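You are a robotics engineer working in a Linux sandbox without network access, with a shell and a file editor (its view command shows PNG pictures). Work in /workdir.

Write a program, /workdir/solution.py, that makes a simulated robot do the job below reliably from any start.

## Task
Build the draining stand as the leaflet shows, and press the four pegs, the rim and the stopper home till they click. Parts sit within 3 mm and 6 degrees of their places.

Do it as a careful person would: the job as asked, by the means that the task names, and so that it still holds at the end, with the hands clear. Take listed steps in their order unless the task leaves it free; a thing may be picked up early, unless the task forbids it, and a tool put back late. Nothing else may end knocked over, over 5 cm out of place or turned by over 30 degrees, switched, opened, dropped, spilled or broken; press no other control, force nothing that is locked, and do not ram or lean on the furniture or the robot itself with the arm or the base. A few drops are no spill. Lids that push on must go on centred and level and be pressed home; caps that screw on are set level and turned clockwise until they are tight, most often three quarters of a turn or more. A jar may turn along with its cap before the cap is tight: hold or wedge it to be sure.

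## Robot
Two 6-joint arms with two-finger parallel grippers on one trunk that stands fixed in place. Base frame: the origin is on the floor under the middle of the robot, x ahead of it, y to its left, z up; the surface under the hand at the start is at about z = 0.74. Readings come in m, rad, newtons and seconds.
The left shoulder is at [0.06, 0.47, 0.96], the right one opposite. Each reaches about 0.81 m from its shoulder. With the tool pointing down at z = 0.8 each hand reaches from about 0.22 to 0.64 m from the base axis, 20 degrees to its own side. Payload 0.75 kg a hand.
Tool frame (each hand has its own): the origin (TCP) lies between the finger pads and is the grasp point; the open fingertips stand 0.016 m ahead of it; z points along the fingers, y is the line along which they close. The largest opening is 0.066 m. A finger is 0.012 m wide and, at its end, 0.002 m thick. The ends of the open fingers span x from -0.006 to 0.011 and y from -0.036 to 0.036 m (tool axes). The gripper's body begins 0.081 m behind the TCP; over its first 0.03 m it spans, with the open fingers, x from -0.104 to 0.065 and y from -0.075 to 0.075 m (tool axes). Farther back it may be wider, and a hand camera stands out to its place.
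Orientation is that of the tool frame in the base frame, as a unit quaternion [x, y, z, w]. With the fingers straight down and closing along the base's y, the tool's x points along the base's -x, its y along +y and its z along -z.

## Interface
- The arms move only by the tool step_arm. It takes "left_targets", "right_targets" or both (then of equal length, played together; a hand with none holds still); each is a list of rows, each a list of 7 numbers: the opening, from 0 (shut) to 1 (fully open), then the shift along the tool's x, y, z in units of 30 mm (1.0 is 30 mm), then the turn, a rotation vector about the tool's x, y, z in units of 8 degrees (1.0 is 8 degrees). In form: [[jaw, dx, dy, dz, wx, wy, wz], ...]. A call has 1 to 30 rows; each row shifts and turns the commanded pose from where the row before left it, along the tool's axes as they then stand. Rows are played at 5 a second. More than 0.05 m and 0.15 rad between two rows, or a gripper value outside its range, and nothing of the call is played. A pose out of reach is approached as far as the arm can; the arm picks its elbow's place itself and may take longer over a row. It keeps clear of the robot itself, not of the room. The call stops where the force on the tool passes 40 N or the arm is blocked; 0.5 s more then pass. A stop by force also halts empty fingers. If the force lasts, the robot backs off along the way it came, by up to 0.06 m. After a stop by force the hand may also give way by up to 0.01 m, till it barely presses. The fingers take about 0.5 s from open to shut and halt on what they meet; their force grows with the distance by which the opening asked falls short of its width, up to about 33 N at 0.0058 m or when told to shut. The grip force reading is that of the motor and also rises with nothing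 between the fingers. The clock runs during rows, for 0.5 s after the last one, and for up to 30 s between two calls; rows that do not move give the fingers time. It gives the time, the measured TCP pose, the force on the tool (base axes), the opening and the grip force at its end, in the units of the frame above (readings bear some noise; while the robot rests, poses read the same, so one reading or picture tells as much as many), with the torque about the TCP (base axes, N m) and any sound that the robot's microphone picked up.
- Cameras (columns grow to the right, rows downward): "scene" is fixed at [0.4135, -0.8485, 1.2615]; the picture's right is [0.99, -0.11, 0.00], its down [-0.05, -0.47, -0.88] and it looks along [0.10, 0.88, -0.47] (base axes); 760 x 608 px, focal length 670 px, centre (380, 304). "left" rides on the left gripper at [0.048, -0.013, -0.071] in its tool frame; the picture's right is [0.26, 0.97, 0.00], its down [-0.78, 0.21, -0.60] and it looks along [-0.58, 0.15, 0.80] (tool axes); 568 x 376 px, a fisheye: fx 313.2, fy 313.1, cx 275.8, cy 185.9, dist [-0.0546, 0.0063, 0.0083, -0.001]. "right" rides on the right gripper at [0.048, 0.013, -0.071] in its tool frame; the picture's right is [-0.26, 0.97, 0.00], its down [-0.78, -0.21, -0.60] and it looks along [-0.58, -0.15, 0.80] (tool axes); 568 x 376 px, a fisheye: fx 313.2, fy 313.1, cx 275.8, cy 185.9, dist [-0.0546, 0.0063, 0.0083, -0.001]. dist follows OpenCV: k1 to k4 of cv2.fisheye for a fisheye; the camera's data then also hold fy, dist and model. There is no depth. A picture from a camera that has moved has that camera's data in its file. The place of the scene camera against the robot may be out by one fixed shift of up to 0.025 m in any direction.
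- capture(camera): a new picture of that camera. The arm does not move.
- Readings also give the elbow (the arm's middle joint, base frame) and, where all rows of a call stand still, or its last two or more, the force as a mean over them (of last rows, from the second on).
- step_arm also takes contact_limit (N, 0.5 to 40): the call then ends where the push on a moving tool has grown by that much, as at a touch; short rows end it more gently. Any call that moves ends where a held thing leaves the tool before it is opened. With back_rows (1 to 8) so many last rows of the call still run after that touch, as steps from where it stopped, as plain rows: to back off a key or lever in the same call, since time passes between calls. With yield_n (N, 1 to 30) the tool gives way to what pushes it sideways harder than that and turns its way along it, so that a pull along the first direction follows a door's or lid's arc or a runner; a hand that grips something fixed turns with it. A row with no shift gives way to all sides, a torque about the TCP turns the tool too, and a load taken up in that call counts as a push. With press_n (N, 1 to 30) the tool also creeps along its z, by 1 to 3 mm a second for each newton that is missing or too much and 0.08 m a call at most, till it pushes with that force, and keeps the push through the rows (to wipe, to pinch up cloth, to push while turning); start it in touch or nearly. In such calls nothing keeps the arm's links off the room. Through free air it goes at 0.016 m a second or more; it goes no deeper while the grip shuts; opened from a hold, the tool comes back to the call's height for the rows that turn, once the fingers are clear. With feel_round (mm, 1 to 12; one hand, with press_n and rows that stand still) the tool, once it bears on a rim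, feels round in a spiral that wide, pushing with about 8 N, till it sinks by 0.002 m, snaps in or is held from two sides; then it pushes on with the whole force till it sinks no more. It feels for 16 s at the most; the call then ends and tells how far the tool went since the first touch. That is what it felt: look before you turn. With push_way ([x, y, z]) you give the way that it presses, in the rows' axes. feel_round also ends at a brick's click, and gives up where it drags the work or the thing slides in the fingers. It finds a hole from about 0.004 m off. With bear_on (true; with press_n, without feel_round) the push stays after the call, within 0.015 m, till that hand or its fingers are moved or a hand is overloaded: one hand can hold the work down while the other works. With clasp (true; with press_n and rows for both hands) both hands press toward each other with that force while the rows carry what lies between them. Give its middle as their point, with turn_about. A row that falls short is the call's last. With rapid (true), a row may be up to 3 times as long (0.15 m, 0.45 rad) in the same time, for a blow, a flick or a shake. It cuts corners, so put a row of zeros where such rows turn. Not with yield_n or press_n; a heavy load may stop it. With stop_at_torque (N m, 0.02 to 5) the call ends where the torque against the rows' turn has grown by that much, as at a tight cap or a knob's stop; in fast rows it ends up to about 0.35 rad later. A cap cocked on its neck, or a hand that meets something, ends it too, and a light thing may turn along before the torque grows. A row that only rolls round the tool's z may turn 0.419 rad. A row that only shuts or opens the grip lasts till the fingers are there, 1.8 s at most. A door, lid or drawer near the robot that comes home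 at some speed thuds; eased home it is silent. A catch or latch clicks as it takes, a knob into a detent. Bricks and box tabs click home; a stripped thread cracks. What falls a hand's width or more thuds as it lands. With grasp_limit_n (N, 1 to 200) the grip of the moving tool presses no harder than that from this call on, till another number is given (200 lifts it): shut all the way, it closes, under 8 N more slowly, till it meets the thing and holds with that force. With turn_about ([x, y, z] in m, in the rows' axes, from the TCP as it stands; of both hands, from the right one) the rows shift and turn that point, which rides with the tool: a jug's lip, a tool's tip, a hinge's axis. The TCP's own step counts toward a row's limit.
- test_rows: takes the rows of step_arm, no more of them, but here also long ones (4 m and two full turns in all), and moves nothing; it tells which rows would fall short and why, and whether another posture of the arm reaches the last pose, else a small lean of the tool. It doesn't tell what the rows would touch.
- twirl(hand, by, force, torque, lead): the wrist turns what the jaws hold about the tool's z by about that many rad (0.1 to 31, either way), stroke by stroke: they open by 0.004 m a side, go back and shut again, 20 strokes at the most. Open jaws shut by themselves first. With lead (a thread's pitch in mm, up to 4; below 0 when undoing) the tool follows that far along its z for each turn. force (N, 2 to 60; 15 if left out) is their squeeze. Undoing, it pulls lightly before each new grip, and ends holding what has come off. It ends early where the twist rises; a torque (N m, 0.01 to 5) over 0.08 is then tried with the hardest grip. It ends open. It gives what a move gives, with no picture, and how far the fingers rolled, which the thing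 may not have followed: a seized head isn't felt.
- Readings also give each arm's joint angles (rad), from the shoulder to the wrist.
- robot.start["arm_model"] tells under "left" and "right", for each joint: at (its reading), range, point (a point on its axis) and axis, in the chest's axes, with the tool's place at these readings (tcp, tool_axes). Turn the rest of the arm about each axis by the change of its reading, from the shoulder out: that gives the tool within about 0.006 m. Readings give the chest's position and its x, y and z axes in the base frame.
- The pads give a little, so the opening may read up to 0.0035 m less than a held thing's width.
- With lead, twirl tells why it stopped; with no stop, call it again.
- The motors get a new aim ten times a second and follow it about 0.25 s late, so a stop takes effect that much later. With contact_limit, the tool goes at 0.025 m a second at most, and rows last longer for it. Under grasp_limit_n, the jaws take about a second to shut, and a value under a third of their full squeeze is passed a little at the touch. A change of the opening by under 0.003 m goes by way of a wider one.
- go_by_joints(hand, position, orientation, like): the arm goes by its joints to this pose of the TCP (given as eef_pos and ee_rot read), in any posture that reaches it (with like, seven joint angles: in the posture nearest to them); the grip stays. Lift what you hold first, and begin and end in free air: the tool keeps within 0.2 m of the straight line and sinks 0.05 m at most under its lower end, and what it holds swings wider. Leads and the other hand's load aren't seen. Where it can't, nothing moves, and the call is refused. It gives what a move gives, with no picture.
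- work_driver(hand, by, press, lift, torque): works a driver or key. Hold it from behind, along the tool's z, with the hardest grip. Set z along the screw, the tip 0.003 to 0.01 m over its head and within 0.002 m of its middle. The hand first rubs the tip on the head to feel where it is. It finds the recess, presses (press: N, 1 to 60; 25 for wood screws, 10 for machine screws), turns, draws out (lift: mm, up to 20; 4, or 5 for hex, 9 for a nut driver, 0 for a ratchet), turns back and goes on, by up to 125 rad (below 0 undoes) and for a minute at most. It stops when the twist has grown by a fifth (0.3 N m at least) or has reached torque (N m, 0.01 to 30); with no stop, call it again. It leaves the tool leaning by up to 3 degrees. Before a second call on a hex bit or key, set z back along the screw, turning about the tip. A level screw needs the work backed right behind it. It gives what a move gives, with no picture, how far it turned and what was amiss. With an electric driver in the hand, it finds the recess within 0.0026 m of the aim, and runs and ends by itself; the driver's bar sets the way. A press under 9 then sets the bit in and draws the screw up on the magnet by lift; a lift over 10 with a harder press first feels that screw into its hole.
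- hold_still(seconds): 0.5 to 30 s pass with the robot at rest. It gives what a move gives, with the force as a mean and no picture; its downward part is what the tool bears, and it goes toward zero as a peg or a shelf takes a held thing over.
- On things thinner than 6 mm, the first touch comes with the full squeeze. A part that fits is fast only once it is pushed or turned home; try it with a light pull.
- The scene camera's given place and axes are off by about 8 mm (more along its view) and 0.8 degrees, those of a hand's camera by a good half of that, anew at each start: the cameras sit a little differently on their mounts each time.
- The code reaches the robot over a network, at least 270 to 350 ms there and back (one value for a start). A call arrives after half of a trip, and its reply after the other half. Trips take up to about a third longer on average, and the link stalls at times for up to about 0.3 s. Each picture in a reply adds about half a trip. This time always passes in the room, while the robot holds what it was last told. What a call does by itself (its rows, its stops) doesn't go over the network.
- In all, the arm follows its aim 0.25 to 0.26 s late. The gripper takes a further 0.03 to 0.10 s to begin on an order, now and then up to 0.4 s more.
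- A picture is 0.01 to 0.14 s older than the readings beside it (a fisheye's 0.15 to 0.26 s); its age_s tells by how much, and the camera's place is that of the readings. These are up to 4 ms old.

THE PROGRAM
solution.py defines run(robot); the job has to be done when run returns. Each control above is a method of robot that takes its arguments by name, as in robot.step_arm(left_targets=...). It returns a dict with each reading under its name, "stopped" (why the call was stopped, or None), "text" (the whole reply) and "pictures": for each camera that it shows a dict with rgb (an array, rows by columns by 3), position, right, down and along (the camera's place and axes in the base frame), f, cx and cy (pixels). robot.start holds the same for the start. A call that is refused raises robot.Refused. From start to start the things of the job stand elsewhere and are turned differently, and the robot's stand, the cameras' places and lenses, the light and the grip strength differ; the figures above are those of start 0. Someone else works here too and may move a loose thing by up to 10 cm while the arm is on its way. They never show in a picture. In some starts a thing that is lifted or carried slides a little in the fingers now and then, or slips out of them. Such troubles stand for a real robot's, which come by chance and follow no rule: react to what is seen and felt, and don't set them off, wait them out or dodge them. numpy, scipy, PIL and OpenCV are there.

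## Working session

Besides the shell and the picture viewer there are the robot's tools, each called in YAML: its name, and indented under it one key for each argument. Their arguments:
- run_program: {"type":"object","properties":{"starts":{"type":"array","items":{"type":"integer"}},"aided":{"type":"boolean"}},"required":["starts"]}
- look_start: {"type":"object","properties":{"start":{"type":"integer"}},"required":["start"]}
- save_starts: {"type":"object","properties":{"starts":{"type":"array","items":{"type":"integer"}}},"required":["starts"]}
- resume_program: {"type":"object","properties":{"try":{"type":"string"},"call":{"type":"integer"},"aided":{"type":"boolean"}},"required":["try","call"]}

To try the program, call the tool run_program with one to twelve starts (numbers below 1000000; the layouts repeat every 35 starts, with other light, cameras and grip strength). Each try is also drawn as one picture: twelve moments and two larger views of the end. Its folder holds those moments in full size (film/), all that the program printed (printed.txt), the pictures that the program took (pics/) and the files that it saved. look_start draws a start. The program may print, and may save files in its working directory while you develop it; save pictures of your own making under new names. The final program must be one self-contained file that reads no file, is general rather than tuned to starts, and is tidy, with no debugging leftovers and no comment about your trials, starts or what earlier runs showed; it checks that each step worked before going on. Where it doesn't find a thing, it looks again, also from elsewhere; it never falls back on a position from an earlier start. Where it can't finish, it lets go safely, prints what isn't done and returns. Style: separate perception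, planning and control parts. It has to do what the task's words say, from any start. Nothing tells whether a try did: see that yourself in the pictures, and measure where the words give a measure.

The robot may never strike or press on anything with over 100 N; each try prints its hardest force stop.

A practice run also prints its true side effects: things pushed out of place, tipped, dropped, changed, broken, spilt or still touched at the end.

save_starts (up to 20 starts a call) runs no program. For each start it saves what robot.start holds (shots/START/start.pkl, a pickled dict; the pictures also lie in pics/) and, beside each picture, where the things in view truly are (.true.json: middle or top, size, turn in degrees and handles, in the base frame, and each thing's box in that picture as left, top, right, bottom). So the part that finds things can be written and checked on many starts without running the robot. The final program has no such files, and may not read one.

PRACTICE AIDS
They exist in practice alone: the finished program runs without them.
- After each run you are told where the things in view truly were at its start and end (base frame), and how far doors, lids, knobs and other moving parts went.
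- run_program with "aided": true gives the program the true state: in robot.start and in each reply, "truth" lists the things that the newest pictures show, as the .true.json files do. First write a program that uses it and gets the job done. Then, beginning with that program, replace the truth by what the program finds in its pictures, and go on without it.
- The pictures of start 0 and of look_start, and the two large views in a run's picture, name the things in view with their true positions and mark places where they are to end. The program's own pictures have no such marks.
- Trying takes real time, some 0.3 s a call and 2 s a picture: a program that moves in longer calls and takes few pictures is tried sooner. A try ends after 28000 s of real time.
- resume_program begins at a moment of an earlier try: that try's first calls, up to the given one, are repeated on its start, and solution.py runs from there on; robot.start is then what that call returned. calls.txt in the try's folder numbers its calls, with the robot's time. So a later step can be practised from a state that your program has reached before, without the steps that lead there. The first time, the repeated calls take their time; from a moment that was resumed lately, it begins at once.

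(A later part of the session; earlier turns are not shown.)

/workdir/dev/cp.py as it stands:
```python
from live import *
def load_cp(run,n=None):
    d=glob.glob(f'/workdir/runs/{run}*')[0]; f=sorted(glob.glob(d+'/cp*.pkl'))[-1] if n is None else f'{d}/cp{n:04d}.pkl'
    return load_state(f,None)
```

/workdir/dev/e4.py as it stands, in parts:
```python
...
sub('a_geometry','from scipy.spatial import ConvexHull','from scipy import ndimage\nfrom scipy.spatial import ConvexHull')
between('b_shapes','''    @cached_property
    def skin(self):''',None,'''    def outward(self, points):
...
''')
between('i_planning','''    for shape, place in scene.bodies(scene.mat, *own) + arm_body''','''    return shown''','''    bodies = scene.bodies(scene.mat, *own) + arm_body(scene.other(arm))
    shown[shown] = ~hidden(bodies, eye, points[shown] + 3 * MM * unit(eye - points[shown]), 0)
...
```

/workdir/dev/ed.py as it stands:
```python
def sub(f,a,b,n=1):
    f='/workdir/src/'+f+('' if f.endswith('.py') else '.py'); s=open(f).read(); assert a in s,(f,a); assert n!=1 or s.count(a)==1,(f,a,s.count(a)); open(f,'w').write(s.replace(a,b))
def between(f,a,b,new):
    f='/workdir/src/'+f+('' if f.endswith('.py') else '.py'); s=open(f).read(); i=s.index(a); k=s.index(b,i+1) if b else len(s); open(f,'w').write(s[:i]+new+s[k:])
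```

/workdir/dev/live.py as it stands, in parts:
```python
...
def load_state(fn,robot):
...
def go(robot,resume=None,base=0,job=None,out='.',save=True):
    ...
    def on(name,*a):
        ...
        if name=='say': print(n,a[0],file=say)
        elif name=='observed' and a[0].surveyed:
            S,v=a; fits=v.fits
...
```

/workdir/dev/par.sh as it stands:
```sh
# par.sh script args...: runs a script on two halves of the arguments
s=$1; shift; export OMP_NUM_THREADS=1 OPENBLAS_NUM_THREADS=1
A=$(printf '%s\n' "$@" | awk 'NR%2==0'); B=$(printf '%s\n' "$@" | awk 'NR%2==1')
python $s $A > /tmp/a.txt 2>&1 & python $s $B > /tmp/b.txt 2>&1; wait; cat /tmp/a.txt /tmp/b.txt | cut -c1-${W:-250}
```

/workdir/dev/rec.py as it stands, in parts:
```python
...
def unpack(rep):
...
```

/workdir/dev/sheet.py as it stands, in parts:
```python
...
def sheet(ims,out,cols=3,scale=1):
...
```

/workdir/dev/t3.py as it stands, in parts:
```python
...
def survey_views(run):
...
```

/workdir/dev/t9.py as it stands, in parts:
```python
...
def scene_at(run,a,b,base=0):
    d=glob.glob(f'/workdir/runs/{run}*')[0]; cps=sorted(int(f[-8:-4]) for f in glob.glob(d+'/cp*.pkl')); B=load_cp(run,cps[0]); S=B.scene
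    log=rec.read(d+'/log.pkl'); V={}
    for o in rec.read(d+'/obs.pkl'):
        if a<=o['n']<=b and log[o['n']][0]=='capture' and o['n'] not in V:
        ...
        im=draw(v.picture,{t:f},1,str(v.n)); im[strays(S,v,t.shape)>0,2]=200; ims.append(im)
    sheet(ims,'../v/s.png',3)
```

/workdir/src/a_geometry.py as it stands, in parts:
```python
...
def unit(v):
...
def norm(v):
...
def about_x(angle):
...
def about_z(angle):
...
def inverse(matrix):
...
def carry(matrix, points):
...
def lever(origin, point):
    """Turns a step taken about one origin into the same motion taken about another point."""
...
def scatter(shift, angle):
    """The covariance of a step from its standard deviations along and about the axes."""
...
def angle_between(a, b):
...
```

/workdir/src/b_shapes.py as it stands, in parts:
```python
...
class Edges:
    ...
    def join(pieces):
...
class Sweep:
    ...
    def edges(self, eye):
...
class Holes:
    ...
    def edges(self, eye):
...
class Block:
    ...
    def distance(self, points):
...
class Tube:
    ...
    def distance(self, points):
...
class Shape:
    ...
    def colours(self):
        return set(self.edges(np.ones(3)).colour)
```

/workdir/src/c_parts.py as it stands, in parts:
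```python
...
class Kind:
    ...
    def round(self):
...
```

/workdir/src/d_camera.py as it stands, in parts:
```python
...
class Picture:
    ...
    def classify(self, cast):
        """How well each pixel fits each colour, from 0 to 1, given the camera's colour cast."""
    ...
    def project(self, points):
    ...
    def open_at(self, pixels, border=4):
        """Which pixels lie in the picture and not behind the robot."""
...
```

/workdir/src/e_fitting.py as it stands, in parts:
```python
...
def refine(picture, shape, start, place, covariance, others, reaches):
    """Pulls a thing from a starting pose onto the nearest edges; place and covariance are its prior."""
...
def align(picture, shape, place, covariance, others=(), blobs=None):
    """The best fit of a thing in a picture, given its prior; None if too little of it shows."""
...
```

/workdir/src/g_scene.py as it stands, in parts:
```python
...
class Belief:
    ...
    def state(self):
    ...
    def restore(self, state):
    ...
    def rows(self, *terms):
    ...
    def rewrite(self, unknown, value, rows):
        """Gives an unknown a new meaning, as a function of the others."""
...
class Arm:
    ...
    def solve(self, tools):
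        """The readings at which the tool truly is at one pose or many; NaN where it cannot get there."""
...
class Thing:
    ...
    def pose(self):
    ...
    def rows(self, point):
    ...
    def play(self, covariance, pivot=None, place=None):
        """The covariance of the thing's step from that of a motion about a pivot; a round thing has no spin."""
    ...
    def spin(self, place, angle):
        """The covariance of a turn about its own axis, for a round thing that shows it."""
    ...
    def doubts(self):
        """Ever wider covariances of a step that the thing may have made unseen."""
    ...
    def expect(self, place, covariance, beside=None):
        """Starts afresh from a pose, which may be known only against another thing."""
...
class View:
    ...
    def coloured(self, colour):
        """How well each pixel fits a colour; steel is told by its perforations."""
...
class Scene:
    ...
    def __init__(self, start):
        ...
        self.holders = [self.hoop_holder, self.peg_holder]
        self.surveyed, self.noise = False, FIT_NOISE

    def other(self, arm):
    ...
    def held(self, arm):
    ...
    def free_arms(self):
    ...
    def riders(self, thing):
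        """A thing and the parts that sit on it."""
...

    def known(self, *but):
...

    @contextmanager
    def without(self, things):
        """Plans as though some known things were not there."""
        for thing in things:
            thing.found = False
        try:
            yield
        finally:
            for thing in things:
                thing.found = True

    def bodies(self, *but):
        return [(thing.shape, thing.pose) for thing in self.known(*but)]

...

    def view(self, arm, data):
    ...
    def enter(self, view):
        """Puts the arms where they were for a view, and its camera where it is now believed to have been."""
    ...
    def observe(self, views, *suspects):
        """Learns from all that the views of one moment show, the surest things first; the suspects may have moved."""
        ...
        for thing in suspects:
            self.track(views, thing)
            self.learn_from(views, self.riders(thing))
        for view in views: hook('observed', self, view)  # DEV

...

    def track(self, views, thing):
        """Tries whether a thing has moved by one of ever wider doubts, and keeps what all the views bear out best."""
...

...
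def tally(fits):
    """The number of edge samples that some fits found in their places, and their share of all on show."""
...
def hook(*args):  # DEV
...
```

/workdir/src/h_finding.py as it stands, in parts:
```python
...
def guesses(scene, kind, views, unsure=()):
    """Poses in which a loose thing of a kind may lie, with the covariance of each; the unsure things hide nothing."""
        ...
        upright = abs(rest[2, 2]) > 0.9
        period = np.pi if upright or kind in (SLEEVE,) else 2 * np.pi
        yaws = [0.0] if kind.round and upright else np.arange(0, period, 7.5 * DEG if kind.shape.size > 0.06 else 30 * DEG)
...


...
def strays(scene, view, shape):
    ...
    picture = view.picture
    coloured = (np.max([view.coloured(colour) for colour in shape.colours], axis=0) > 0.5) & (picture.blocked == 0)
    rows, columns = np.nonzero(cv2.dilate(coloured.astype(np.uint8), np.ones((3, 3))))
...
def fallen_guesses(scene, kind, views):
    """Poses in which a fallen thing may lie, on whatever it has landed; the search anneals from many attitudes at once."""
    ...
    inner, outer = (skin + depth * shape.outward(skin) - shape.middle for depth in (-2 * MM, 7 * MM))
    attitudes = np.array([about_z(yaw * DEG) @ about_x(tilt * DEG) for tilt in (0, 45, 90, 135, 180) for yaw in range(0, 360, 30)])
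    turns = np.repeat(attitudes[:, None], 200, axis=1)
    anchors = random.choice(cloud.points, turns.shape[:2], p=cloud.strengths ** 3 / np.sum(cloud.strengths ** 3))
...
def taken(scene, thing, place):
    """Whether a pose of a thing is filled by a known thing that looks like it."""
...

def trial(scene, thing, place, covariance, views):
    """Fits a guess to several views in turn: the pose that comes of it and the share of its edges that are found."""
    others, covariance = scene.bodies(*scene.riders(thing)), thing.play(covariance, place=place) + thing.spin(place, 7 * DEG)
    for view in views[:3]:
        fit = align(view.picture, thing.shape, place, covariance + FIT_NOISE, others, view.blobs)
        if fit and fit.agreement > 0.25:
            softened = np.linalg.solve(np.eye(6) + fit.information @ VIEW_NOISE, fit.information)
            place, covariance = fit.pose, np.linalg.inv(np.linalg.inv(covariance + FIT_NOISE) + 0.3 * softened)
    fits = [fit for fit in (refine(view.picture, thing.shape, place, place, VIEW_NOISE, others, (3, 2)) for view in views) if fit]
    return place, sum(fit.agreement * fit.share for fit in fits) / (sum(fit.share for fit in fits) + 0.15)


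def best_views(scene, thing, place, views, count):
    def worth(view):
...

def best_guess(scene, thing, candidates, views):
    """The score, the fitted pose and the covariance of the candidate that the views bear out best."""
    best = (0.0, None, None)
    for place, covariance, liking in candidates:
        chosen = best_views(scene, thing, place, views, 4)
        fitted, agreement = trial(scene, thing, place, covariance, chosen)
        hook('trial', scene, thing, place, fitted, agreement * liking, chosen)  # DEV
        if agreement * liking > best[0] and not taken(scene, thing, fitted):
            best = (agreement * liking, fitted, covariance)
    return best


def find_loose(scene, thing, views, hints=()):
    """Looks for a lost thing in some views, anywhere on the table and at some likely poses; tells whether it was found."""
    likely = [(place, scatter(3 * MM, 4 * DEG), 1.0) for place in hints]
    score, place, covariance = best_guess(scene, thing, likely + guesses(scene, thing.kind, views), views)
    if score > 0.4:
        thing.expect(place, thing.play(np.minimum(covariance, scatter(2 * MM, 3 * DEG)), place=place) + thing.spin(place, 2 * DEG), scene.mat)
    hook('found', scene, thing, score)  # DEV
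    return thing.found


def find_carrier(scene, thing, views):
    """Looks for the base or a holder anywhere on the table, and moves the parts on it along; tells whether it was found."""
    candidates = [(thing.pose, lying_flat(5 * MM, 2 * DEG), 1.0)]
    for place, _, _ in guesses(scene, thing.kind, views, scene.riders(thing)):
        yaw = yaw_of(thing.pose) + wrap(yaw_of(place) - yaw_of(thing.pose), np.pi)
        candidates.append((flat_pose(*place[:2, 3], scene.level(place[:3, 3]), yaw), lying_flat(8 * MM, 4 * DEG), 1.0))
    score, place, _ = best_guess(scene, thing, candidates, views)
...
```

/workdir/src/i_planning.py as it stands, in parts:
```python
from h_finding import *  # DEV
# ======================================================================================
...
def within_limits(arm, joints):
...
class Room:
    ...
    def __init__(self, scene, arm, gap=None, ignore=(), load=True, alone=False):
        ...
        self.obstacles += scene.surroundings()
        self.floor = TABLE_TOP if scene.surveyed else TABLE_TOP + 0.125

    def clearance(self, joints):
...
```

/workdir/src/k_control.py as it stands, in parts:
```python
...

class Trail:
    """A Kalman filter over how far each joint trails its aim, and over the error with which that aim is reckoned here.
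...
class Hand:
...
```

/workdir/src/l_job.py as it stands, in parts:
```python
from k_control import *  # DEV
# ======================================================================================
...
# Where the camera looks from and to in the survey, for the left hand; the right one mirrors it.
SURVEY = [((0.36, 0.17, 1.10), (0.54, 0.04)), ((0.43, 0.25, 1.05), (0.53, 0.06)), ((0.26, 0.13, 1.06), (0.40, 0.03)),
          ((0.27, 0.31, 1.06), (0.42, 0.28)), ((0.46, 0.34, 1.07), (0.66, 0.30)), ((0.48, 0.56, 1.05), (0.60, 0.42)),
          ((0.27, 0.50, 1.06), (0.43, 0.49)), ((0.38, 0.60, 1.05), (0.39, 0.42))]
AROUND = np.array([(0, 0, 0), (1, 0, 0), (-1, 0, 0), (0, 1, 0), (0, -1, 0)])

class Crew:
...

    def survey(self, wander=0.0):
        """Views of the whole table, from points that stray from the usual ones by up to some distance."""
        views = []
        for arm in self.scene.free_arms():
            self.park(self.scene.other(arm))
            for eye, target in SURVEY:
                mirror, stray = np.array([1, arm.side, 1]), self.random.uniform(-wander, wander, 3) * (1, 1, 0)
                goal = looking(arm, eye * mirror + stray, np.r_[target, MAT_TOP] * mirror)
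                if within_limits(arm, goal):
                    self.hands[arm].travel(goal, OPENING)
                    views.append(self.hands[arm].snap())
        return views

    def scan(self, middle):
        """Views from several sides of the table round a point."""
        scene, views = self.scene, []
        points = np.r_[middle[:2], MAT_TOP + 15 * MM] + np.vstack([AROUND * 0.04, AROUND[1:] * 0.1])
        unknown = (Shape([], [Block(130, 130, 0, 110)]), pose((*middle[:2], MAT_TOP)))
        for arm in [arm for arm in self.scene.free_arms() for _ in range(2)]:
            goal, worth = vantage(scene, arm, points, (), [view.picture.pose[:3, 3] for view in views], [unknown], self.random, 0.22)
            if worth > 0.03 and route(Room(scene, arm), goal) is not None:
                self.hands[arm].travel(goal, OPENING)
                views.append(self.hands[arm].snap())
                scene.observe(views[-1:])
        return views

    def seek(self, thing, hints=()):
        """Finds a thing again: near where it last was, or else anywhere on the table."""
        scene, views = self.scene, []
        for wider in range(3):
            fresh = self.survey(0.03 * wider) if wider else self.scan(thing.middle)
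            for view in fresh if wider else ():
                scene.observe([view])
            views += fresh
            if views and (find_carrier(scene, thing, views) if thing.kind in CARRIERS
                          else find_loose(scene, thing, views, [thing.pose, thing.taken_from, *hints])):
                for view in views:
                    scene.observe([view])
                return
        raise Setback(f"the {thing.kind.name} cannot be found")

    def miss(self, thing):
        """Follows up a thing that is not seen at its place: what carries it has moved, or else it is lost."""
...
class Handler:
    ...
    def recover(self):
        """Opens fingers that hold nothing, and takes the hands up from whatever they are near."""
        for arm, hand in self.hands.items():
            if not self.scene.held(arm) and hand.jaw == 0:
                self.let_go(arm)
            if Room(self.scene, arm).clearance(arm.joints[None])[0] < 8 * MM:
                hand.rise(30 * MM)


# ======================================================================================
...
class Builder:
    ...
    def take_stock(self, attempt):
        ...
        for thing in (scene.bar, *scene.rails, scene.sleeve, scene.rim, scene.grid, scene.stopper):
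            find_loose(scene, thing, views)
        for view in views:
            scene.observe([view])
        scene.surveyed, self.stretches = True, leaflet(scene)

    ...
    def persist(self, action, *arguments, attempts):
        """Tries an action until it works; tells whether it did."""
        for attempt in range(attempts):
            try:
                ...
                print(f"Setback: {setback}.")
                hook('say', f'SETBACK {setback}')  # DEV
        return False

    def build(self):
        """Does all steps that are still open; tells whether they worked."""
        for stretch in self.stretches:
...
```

View /workdir/v/s.png

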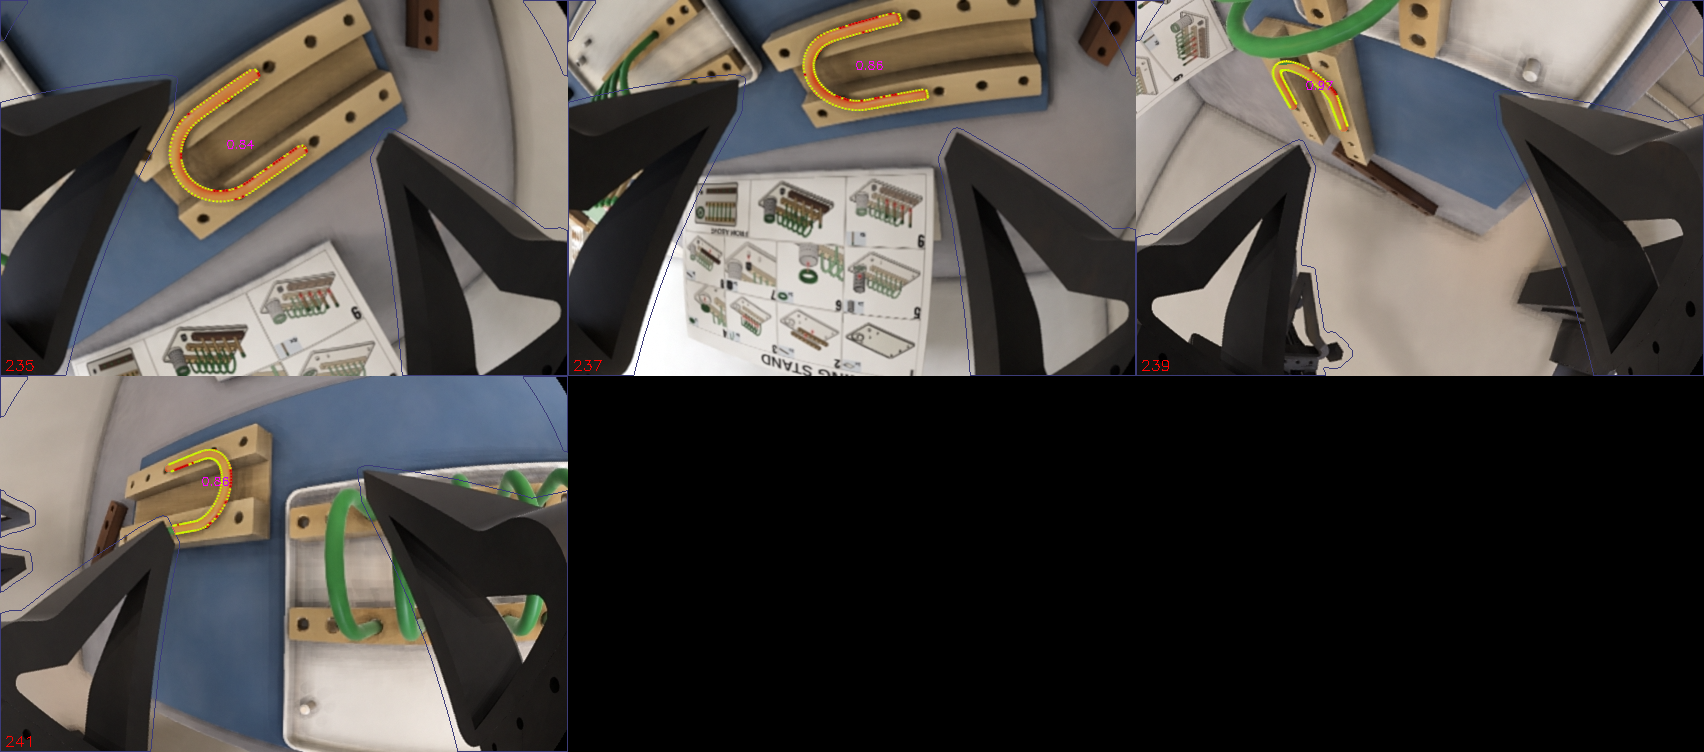

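```bash
cd /workdir/dev; cat > t10.py <<'E'
"""the cloud finder against the stored survey results"""
from t3 import *
from live import load_state
def stored(s):
    S0,V,truth=survey_views(s); S=load_state(f'/tmp/S_{s}.pkl',None); arm={S0.left:S.left,S0.right:S.right}
    for v in V:
        v.arm=arm[v.arm]; v.postures={arm[a]:p for a,p in v.postures.items()}; v.picture.colours=v.picture.classify(v.arm.cast); S.observe([v])
    return S,V
if __name__=='__main__':
  for s in sys.argv[1:]:
    S,V=stored(s); out=[]; t0=time.time()
    for t in[S.bar,*S.rails,S.sleeve,S.rim,S.grid,S.stopper,S.pegs[1],S.hoops[2]]:
        old=t.pose; m=t.middle; ref=best_guess(S,t,[(old,scatter(1e-3,.02),1)],V)[0]; t.found=False
        G=fallen_guesses(S,t.kind,V); sc,pl,_=best_guess(S,t,G,V); t.found=True
        out.append(f'{t.kind.name[:5]} n{len(G)} {sc:.2f}/{ref:.2f}'+(f' {norm(carry(pl,t.shape.middle)-m)*1e3:.0f}mm {angle_between(pl[:3,2],old[:3,2])/DEG:.0f}d' if pl is not None else ''))
    print(s[4:],f'{time.time()-t0:.0f}s',' | '.join(out),flush=True)
E
W=330 bash par.sh t10.py 009_start0 009_start15 009_start17 009_start20 009_start21 009_start24 009_start28 009_start29 009_start33 009_start34 009_start6 009_start7 012_start77 012_start78
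```

```text
start15 18s peg b n16 0.76/0.76 10mm 111d | rail n15 0.91/0.94 2mm 176d | rail n16 0.88/0.88 1mm 171d | sleev n16 0.80/0.82 3mm 0d | rim n5 0.78/0.81 0mm 0d | grid n2 0.86/0.88 1mm 175d | stopp n16 0.89/0.89 0mm 1d | peg n6 0.43/0.80 299mm 90d | hoop n2 0.83/0.85 1mm 0d
start20 18s peg b n16 0.84/0.83 7mm 121d | rail n13 0.91/0.92 1mm 180d | rail n16 0.85/0.85 1mm 3d | sleev n16 0.28/0.84 150mm 176d | rim n6 0.73/0.75 0mm 0d | grid n8 0.76/0.78 1mm 2d | stopp n16 0.82/0.85 0mm 0d | peg n11 0.46/0.66 262mm 88d | hoop n3 0.83/0.86 0mm 1d
start24 16s peg b n12 0.83/0.76 7mm 122d | rail n16 0.84/0.86 3mm 170d | rail n16 0.77/0.79 1mm 7d | sleev n16 0.45/0.72 21mm 177d | rim n5 0.75/0.77 1mm 0d | grid n5 0.86/0.81 0mm 176d | stopp n16 0.81/0.83 0mm 5d | peg n7 0.35/0.59 285mm 90d | hoop n2 0.78/0.80 2mm 3d
start29 17s peg b n15 0.83/0.72 6mm 123d | rail n16 0.90/0.93 1mm 1d | rail n16 0.87/0.89 1mm 1d | sleev n16 0.83/0.84 1mm 0d | rim n13 0.85/0.87 0mm 1d | grid n16 0.88/0.90 0mm 1d | stopp n16 0.87/0.86 0mm 4d | peg n6 0.34/0.55 8mm 155d | hoop n2 0.83/0.85 1mm 3d
start34 16s peg b n16 0.80/0.83 1mm 5d | rail n16 0.91/0.94 0mm 1d | rail n16 0.81/0.82 0mm 3d | sleev n16 0.46/0.66 11mm 0d | rim n7 0.80/0.82 1mm 0d | grid n3 0.77/0.73 1mm 177d | stopp n16 0.92/0.94 0mm 1d | peg n16 0.28/0.53 276mm 94d | hoop n2 0.78/0.79 2mm 2d
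start7 18s peg b n14 0.78/0.76 1mm 10d | rail n16 0.86/0.88 1mm 2d | rail n16 0.88/0.90 1mm 1d | sleev n16 0.88/0.90 2mm 0d | rim n9 0.82/0.84 0mm 0d | grid n5 0.85/0.84 1mm 176d | stopp n16 0.93/0.95 1mm 2d | peg n7 0.37/0.66 288mm 89d | hoop n2 0.79/0.80 1mm 0d
start78 18s peg b n12 0.83/0.80 8mm 122d | rail n16 0.92/0.94 1mm 180d | rail n16 0.89/0.91 0mm 1d | sleev n16 0.80/0.80 3mm 0d | rim n11 0.86/0.85 1mm 4d | grid n2 0.79/0.74 1mm 175d | stopp n16 0.90/0.92 0mm 3d | peg n14 0.35/0.59 303mm 89d | hoop n2 0.84/0.85 2mm 2d
start0 16s peg b n13 0.75/0.76 1mm 170d | rail n14 0.87/0.89 1mm 1d | rail n16 0.82/0.87 2mm 9d | sleev n16 0.38/0.60 9mm 177d | rim n4 0.76/0.77 1mm 0d | grid n2 0.84/0.87 0mm 0d | stopp n16 0.83/0.87 1mm 2d | peg n8 0.57/0.72 19mm 177d | hoop n3 0.84/0.87 1mm 4d
start17 16s peg b n16 0.87/0.78 7mm 119d | rail n16 0.90/0.92 0mm 1d | rail n15 0.90/0.88 2mm 176d | sleev n16 0.75/0.76 2mm 0d | rim n7 0.85/0.87 1mm 1d | grid n12 0.87/0.79 1mm 176d | stopp n16 0.86/0.89 0mm 3d | peg n4 0.33/0.57 4mm 154d | hoop n1 0.78/0.80 2mm 3d
start21 16s peg b n16 0.87/0.89 1mm 177d | rail n16 0.88/0.91 0mm 2d | rail n16 0.91/0.88 2mm 175d | sleev n16 0.77/0.73 1mm 0d | rim n11 0.84/0.86 0mm 0d | grid n5 0.89/0.92 2mm 0d | stopp n16 0.92/0.95 1mm 0d | peg n10 0.32/0.54 304mm 84d | hoop n2 0.82/0.83 2mm 2d
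start28 19s peg b n14 0.83/0.80 4mm 176d | rail n16 0.91/0.86 2mm 171d | rail n16 0.90/0.91 0mm 1d | sleev n16 0.70/0.71 3mm 0d | rim n6 0.83/0.86 1mm 4d | grid n9 0.81/0.83 0mm 0d | stopp n16 0.86/0.89 0mm 0d | peg n16 0.41/0.67 302mm 90d | hoop n2 0.85/0.86 0mm 0d
start33 17s peg b n11 0.75/0.76 1mm 6d | rail n16 0.85/0.88 1mm 3d | rail n15 0.81/0.84 2mm 8d | sleev n16 0.72/0.74 2mm 1d | rim n11 0.76/0.79 1mm 1d | grid n3 0.87/0.90 0mm 177d | stopp n16 0.91/0.94 0mm 1d | peg n11 0.37/0.58 283mm 89d | hoop n3 0.81/0.82 2mm 0d
start6 15s peg b n15 0.79/0.80 4mm 169d | rail n15 0.88/0.91 1mm 1d | rail n15 0.86/0.88 1mm 1d | sleev n16 0.69/0.71 2mm 1d | rim n6 0.78/0.74 1mm 1d | grid n4 0.84/0.84 0mm 179d | stopp n16 0.92/0.95 0mm 0d | peg n6 0.36/0.59 329mm 89d | hoop n1 0.79/0.82 1mm 1d
start77 19s peg b n16 0.80/0.83 0mm 2d | rail n16 0.93/0.95 0mm 176d | rail n16 0.88/0.91 0mm 0d | sleev n16 0.77/0.79 4mm 1d | rim n5 0.81/0.84 1mm 0d | grid n3 0.81/0.84 1mm 3d | stopp n16 0.93/0.95 1mm 2d | peg n11 0.35/0.61 288mm 92d | hoop n1 0.77/0.78 0mm 3d
```

```bash
cd /workdir/dev; cat > t11.py <<'E'
"""stopper flip test on logged views"""
from t9 import *
run=sys.argv[1]; a,b=map(int,sys.argv[2].split('-')); d=glob.glob(f'/workdir/runs/{run}*')[0]
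S,V=scene_at(run,a,b); obs={o['n']:o for o in rec.read(d+'/obs.pkl')}; t=S.stopper; ims=[]
for v in V:
    for x,e in zip(S.things,obs[v.n]['things']): x.found=e[1]; x.unknown.value=e[2]
    out=[]; px=v.picture.project(t.middle)[0]
    if not v.picture.open_at(px[None],15)[0] and not obs[v.n]['things'][8][3]: continue
    for k,flip in enumerate((np.eye(4),pose(EZ*.02,UPTURNED))):
        f=align(v.picture,t.shape,t.pose@flip,scatter(1e-3,3*DEG),S.bodies(t)); out.append(f'{f.found:.0f}/{f.shown:.0f}' if f else '-')
        if k==0:
            c,r=px.astype(int); im=cv2.copyMakeBorder(v.picture.rgb[:,:,::-1],60,60,60,60,0)[r+10:r+110,c+10:c+110]; im=cv2.resize((255*(im/255.)**.55).astype(np.uint8),None,fx=2.4,fy=2.4,interpolation=cv2.INTER_CUBIC)
    e=unit(v.picture.pose[:3,3]-t.middle)@t.pose[:3,2]
    cv2.putText(im,f'{v.n} {e:.1f} '+' '.join(out),(2,12),0,.45,(0,0,255)); ims.append(im)
sheet(ims[:18],'../v/s.png',6)
E
python t11.py 013_start77 230-380
```

```text
(no output)
```

View /workdir/v/s.png

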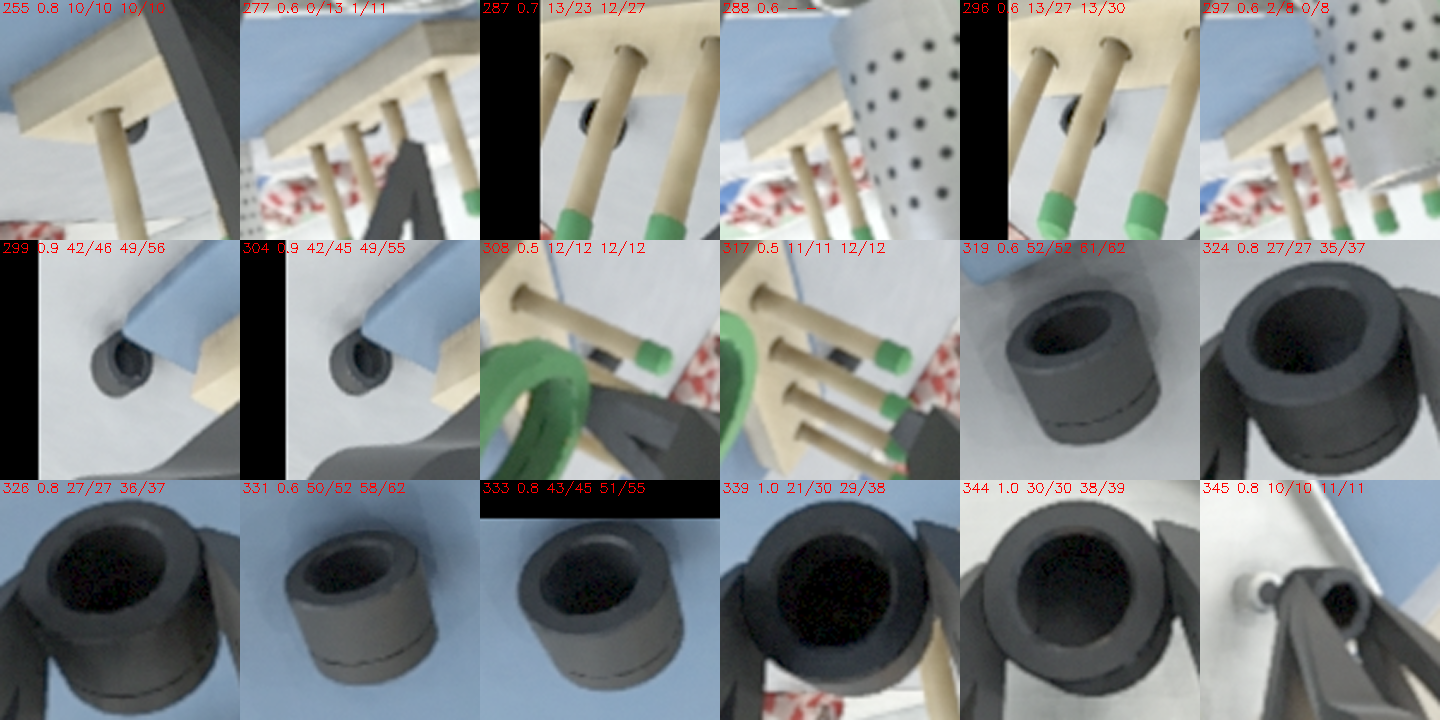

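```bash
cd /workdir/dev; cat > t12.py <<'E'
from t9 import *
for run in sys.argv[1:]:
    d=glob.glob(f'/workdir/runs/{run}*')[0]; O=rec.read(d+'/obs.pkl'); log=rec.read(d+'/log.pkl')
    S=load_cp(run,sorted(int(f[-8:-4]) for f in glob.glob(d+'/cp*.pkl'))[0]).scene; t=S.stopper; out=[]
    for o in O:
        if o['things'][8][6]<15 or log[o['n']][0]!='capture': continue
        arm=S.left if o['arm']=='left' else S.right
        if o['arm'] not in log[o['n']][2]['pictures'] or norm(o['cam'][:3,3]-o['things'][8][2][:3,3])>0.22: continue
        v=S.view(arm,rec.unpack(log[o['n']][2])['pictures'][arm.name]); v.picture.pose=o['cam']; v.picture.blocked=np.unpackbits(o['blocked']).reshape(376,568)
        for x,e in zip(S.things,o['things']): x.found=e[1]; x.unknown.value=e[2]; x.holder=None
        e=[(2*f.found-f.shown) if (f:=align(v.picture,t.shape,t.pose@flip,scatter(1e-3,3*DEG),S.bodies(t))) else 0 for flip in (np.eye(4),pose(EZ*.02,UPTURNED))]
        out.append(round(e[1]-e[0]))
    print(run,out)
    # stale statistics
    bad={}
    for k in range(21):
        seq=[(o['n'],e[5]) for o in O for e in [o['things'][k]] if e[1] and not e[3] and not e[4] and e[5] is not None and e[7]>0.5 and e[6]/max(e[5],.01)>30]
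        run_=0
        for n,a in seq:
            run_=run_+1 if a<0.3 else 0
            if run_>=2: bad.setdefault(O[0]['things'][k][0]+str(k),[]).append(n)
    print('   stale',{k:(v[0],len(v)) for k,v in bad.items()})
E
W=300 bash par.sh t12.py 013_start52 012_start70 012_start78 012_start99 011_start8 013_start69 012_start77
```

```text
012_start70 [-10, -6, -10, -10, -7]
   stale {'hoop holder2': (65, 3), 'peg holder3': (64, 12), 'peg bar4': (231, 6), 'rim6': (52, 1), 'grid7': (67, 1)}
012_start99 []
   stale {}
013_start69 [-3, -11, -5, 0, -8, -9]
   stale {'sleeve5': (94, 4), 'rail9': (98, 2)}
013_start52 [-6, -10, -9, -8, -10, -10, -10]
   stale {'peg holder3': (68, 1)}
012_start78 [-7, -4, -6, -6, -11, -3, -8, -7, -12, -9, -10, -10, -10]
   stale {'peg holder3': (260, 11), 'peg bar4': (143, 4)}
Traceback (most recent call last):
  File "/workdir/dev/t12.py", line 9, in <module>
    v=S.view(arm,rec.unpack(log[o['n']][2])['pictures'][arm.name]); v.picture.pose=o['cam']; v.picture.blocked=np.unpackbits(o['blocked']).reshape(376,568)
  File "/workdir/src/g_scene.py", line 326, in view
    return View(Picture(data, arm.cast), arm, {each: (each.joints, each.gap) for each in self.arms}, {})
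                              ^^^^^^^^
AttributeError: 'Arm' object has no attribute 'cast'
```

```bash
cd /workdir/dev; cat > e5.py <<'E'
from ed import *
sub('b_shapes','''        return set(self.edges(np.ones(3)).colour)''','''        """Its colours; brown wood may pass for plain wood."""
        own = set(self.edges(np.ones(3)).colour)
        return own | {WOOD} if BROWN in own else own''')
sub('h_finding','''np.max([view.coloured(colour) for colour in shape.colours], axis=0)''','''np.max([view.coloured(colour) for colour in shape.colours], axis=0)''')
sub('g_scene','''            self.track(views, thing)
''','''            if thing is self.stopper and not thing.rests_on:
                self.tell_ends(views, thing)
            self.track(views, thing)
''')
sub('g_scene','''    def track(self, views, thing):''','''    def tell_ends(self, views, thing):
        """Turns round a thing whose ends have the same outline, if some views bear that out better."""
        before, leads = self.belief.state(), []
        for end in (np.eye(4), pose(2 * thing.shape.middle, UPTURNED)):
            old, new = thing.unknown.value, thing.unknown.value @ end
            self.belief.rewrite(thing.unknown, new, self.belief.rows((thing.unknown, lever(old[:3, 3], new[:3, 3]))))
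            fits = [self.fit(view, thing, thing.doubts()[0]) for view in views]
            leads.append(sum(2 * fit.found - fit.shown for fit in fits if fit))
        if leads[1] < max(leads[0], 10) + 3.5:
            self.belief.restore(before)
        else: hook('say', f'   TURNED ROUND {leads}')  # DEV

    def track(self, views, thing):''')
between('h_finding','''    attitudes = np.array([about_z(yaw * DEG)''','''    turns = np.repeat''','''    tilts = np.arange(0, min(angle_between(kind.rests[-1][:, 2], EZ) + 46 * DEG, 181 * DEG), 45 * DEG)
    attitudes = np.array([about_z(yaw * DEG) @ about_x(tilt) for tilt in tilts for yaw in range(0, 360, 30)])
''')
between('h_finding','def trial(scene','def best_views','''def trial(scene, thing, place, covariance, views):
    """Fits a guess to several views in turn: the pose that comes of it, and the share and the number of its edges that are found."""
    others, covariance = scene.bodies(*scene.riders(thing)), thing.play(covariance, place=place) + thing.spin(place, 7 * DEG)
    for view in views[:3]:
        fit = align(view.picture, thing.shape, place, covariance + FIT_NOISE, others, view.blobs)
        if fit and fit.agreement > 0.25:
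            softened = np.linalg.solve(np.eye(6) + fit.information @ VIEW_NOISE, fit.information)
            place, covariance = fit.pose, np.linalg.inv(np.linalg.inv(covariance + FIT_NOISE) + 0.3 * softened)
    fits = [fit for fit in (refine(view.picture, thing.shape, place, place, VIEW_NOISE, others, (3, 2)) for view in views) if fit]
    return place, sum(fit.agreement * fit.share for fit in fits) / (sum(fit.share for fit in fits) + 0.15), tally(fits)[0]


''')
between('h_finding','def best_guess','def find_carrier','''def best_guess(scene, thing, candidates, views):
    """The score, the fitted pose and the covariance of the candidate that the views bear out best."""
    best, most = (0.0, None, None), 0.0
    for place, covariance, liking in candidates:
        chosen = best_views(scene, thing, place, views, 4)
        fitted, agreement, found = trial(scene, thing, place, covariance, chosen)
        hook('trial', scene, thing, place, fitted, agreement * liking, chosen)  # DEV
        if agreement * liking * found ** 0.35 > most and not taken(scene, thing, fitted):
            best, most = (agreement * liking, fitted, covariance), agreement * liking * found ** 0.35
    return best


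def find_loose(scene, thing, views, least, further=()):
    """Looks for a lost thing in some views, anywhere on the table and at some further guesses; it must score the least to be found."""
    score, place, covariance = best_guess(scene, thing, [*further, *guesses(scene, thing.kind, views)], views)
    if score > least:
        thing.expect(place, thing.play(np.minimum(covariance, scatter(2 * MM, 3 * DEG)), place=place) + thing.spin(place, 2 * DEG), scene.mat)
    hook('found', scene, thing, score)  # DEV
    return thing.found


def find_fallen(scene, thing, views, least, hints):
    """Looks for a lost thing on the table, on other things and at some likely poses."""
    likely = [(place, scatter(3 * MM, 4 * DEG), 1.0) for place in hints]
    return find_loose(scene, thing, views, least, likely + fallen_guesses(scene, thing.kind, views))


''')
sub('h_finding','''period = np.pi if upright or kind in (SLEEVE,) else 2 * np.pi''','''period = 2 * np.pi if kind in (HOOP, PEG, STOPPER) and not upright else np.pi''')
sub('l_job','''            find_loose(scene, thing, views)
''','''            find_loose(scene, thing, views, 0.4)
''')
sub('i_planning','''self.floor = TABLE_TOP if scene.surveyed else TABLE_TOP + 0.125''','''self.floor = TABLE_TOP + 0.125 * scene.searching''')
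sub('g_scene','''self.surveyed, self.noise = False, FIT_NOISE''','''self.searching, self.noise = True, FIT_NOISE      # while a search is on, things may stand anywhere''')
sub('l_job','''scene.surveyed, self.stretches = True, leaflet(scene)''','''scene.searching, self.stretches = False, leaflet(scene)''')
between('l_job','SURVEY = [','AROUND =','''SURVEY = [((0.36, 0.17, 1.10), (0.54, 0.04)), ((0.43, 0.25, 1.05), (0.53, 0.06)), ((0.26, 0.13, 1.06), (0.40, 0.03)),
          ((0.27, 0.31, 1.06), (0.42, 0.28)), ((0.46, 0.34, 1.07), (0.66, 0.30)), ((0.47, 0.49, 1.05), (0.60, 0.44)),
          ((0.26, 0.47, 1.06), (0.42, 0.49)), ((0.37, 0.52, 1.05), (0.38, 0.41))]
''')
between('l_job','    def survey(self','    def miss(self','''    def survey(self, wander=0.0):
        """Views of the whole table, from points that stray from the usual ones by up to some distance."""
        scene, views = self.scene, []
        for arm in scene.free_arms():
            self.park(scene.other(arm))
            for eye, target in SURVEY:
                mirror, stray = np.array([1, arm.side, 1]), self.random.uniform(-wander, wander, 3) * (1, 1, 0)
                stray[1] = -abs(stray[1]) if eye[1] > 0.4 else stray[1]
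                goal = looking(arm, (eye + stray) * mirror, np.r_[target, MAT_TOP] * mirror)
                if within_limits(arm, goal):
                    self.hands[arm].travel(goal, OPENING)
                    views.append(self.hands[arm].snap())
        return views

    def scan(self, middle, earlier):
        """Views of the table round a point, from other sides than some earlier views."""
        scene, views = self.scene, []
        points = np.r_[middle[:2], MAT_TOP + 25 * MM] + np.vstack([AROUND * 0.04, AROUND[1:] * 0.1])
        for arm in sorted(scene.free_arms(), key=lambda each: norm(each.chain.shoulder - middle)):
            for _ in range(3):
                beside = [view.picture.pose[:3, 3] for view in earlier + views]
                goal, worth = vantage(scene, arm, points, (), beside, (), self.random, 0.2)
                if worth > 0 and route(Room(scene, arm), goal) is not None:
                    self.hands[arm].travel(goal, OPENING)
                    views.append(self.hands[arm].snap())
                    scene.enter(views[-1])
        return views

    def seek(self, thing, hints=()):
        """Finds a thing again: near where it last was, or else anywhere on the table. What lies near that place may have been knocked."""
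        scene, views, middle = self.scene, [], thing.middle
        near = [other for other in scene.known(thing, scene.mat) if not (other.rests_on or other.holder)
                and other.shape.distance(carry(inverse(other.pose), middle[None]))[0] < 0.13]
        with scene.search():
            for wander, least in ((None, 0.6), (None, 0.55), (0.0, 0.5), (0.04, 0.42)):
                for view in self.scan(middle, views) if wander is None else self.survey(wander):
                    scene.observe([view], *near * (not views))
                    views.append(view)
                if views and (find_carrier(scene, thing, views) if thing.kind in CARRIERS
                              else find_fallen(scene, thing, views, least, [thing.pose, thing.taken_from, *hints])):
                    for view in views:
                        scene.observe([view])
                    return
        raise DeadEnd(f"the {thing.kind.name} cannot be found")

''')
sub('g_scene','''    def bodies(self, *but):''','''    @contextmanager
    def search(self):
        self.searching = True
        try:
            yield
        finally:
            self.searching = False

    def bodies(self, *but):''')
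sub('k_control','''class Trail:''','''class DeadEnd(Setback):
    """A setback that is unlikely to go away with another try."""


class Trail:''')
sub('l_job','''        """Tries an action until it works; tells whether it did."""
        for attempt in range(attempts):''','''        """Tries an action until it works or runs into a second dead end; tells whether it worked."""
        dead_ends = 0
        for attempt in range(attempts):''')
sub('l_job','''                hook('say', f'SETBACK {setback}')  # DEV
''','''                hook('say', f'SETBACK {setback}')  # DEV
                dead_ends += isinstance(setback, DeadEnd)
                if dead_ends == 2:
                    break
''')
between('l_job','''        for arm, hand in self.hands.items():
            if not self.scene.held(arm) and hand.jaw == 0:''','''

# =====''','''        for arm, hand in self.hands.items():
            if not self.scene.held(arm) and hand.jaw == 0:
                self.let_go(arm, hand.width + 8 * MM)
                hand.rise(HOVER)
            if Room(self.scene, arm).clearance(arm.joints[None])[0] < 8 * MM:
                hand.rise(30 * MM)
''')
E
python e5.py; sed -i 's/a\[0\].surveyed/a[0].noise is FIT_NOISE and ON/; s/^HOOKS_X//' live.py; grep -n "surveyed" *.py ../src/*.py | cut -c1-160
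```

```text
e5.py:72:sub('i_planning','''self.floor = TABLE_TOP if scene.surveyed else TABLE_TOP + 0.125''','''self.floor = TABLE_TOP + 0.125 * scene.searching''')
e5.py:73:sub('g_scene','''self.surveyed, self.noise = False, FIT_NOISE''','''self.searching, self.noise = True, FIT_NOISE      # while a search is on, things ma
e5.py:74:sub('l_job','''scene.surveyed, self.stretches = True, leaflet(scene)''','''scene.searching, self.stretches = False, leaflet(scene)''')
p1.py:2:S=Scene(start_of(0)); S.surveyed=True
p2.py:5:    S.surveyed=True; t0=time.time()
t6.py:7:    S.surveyed=True
```

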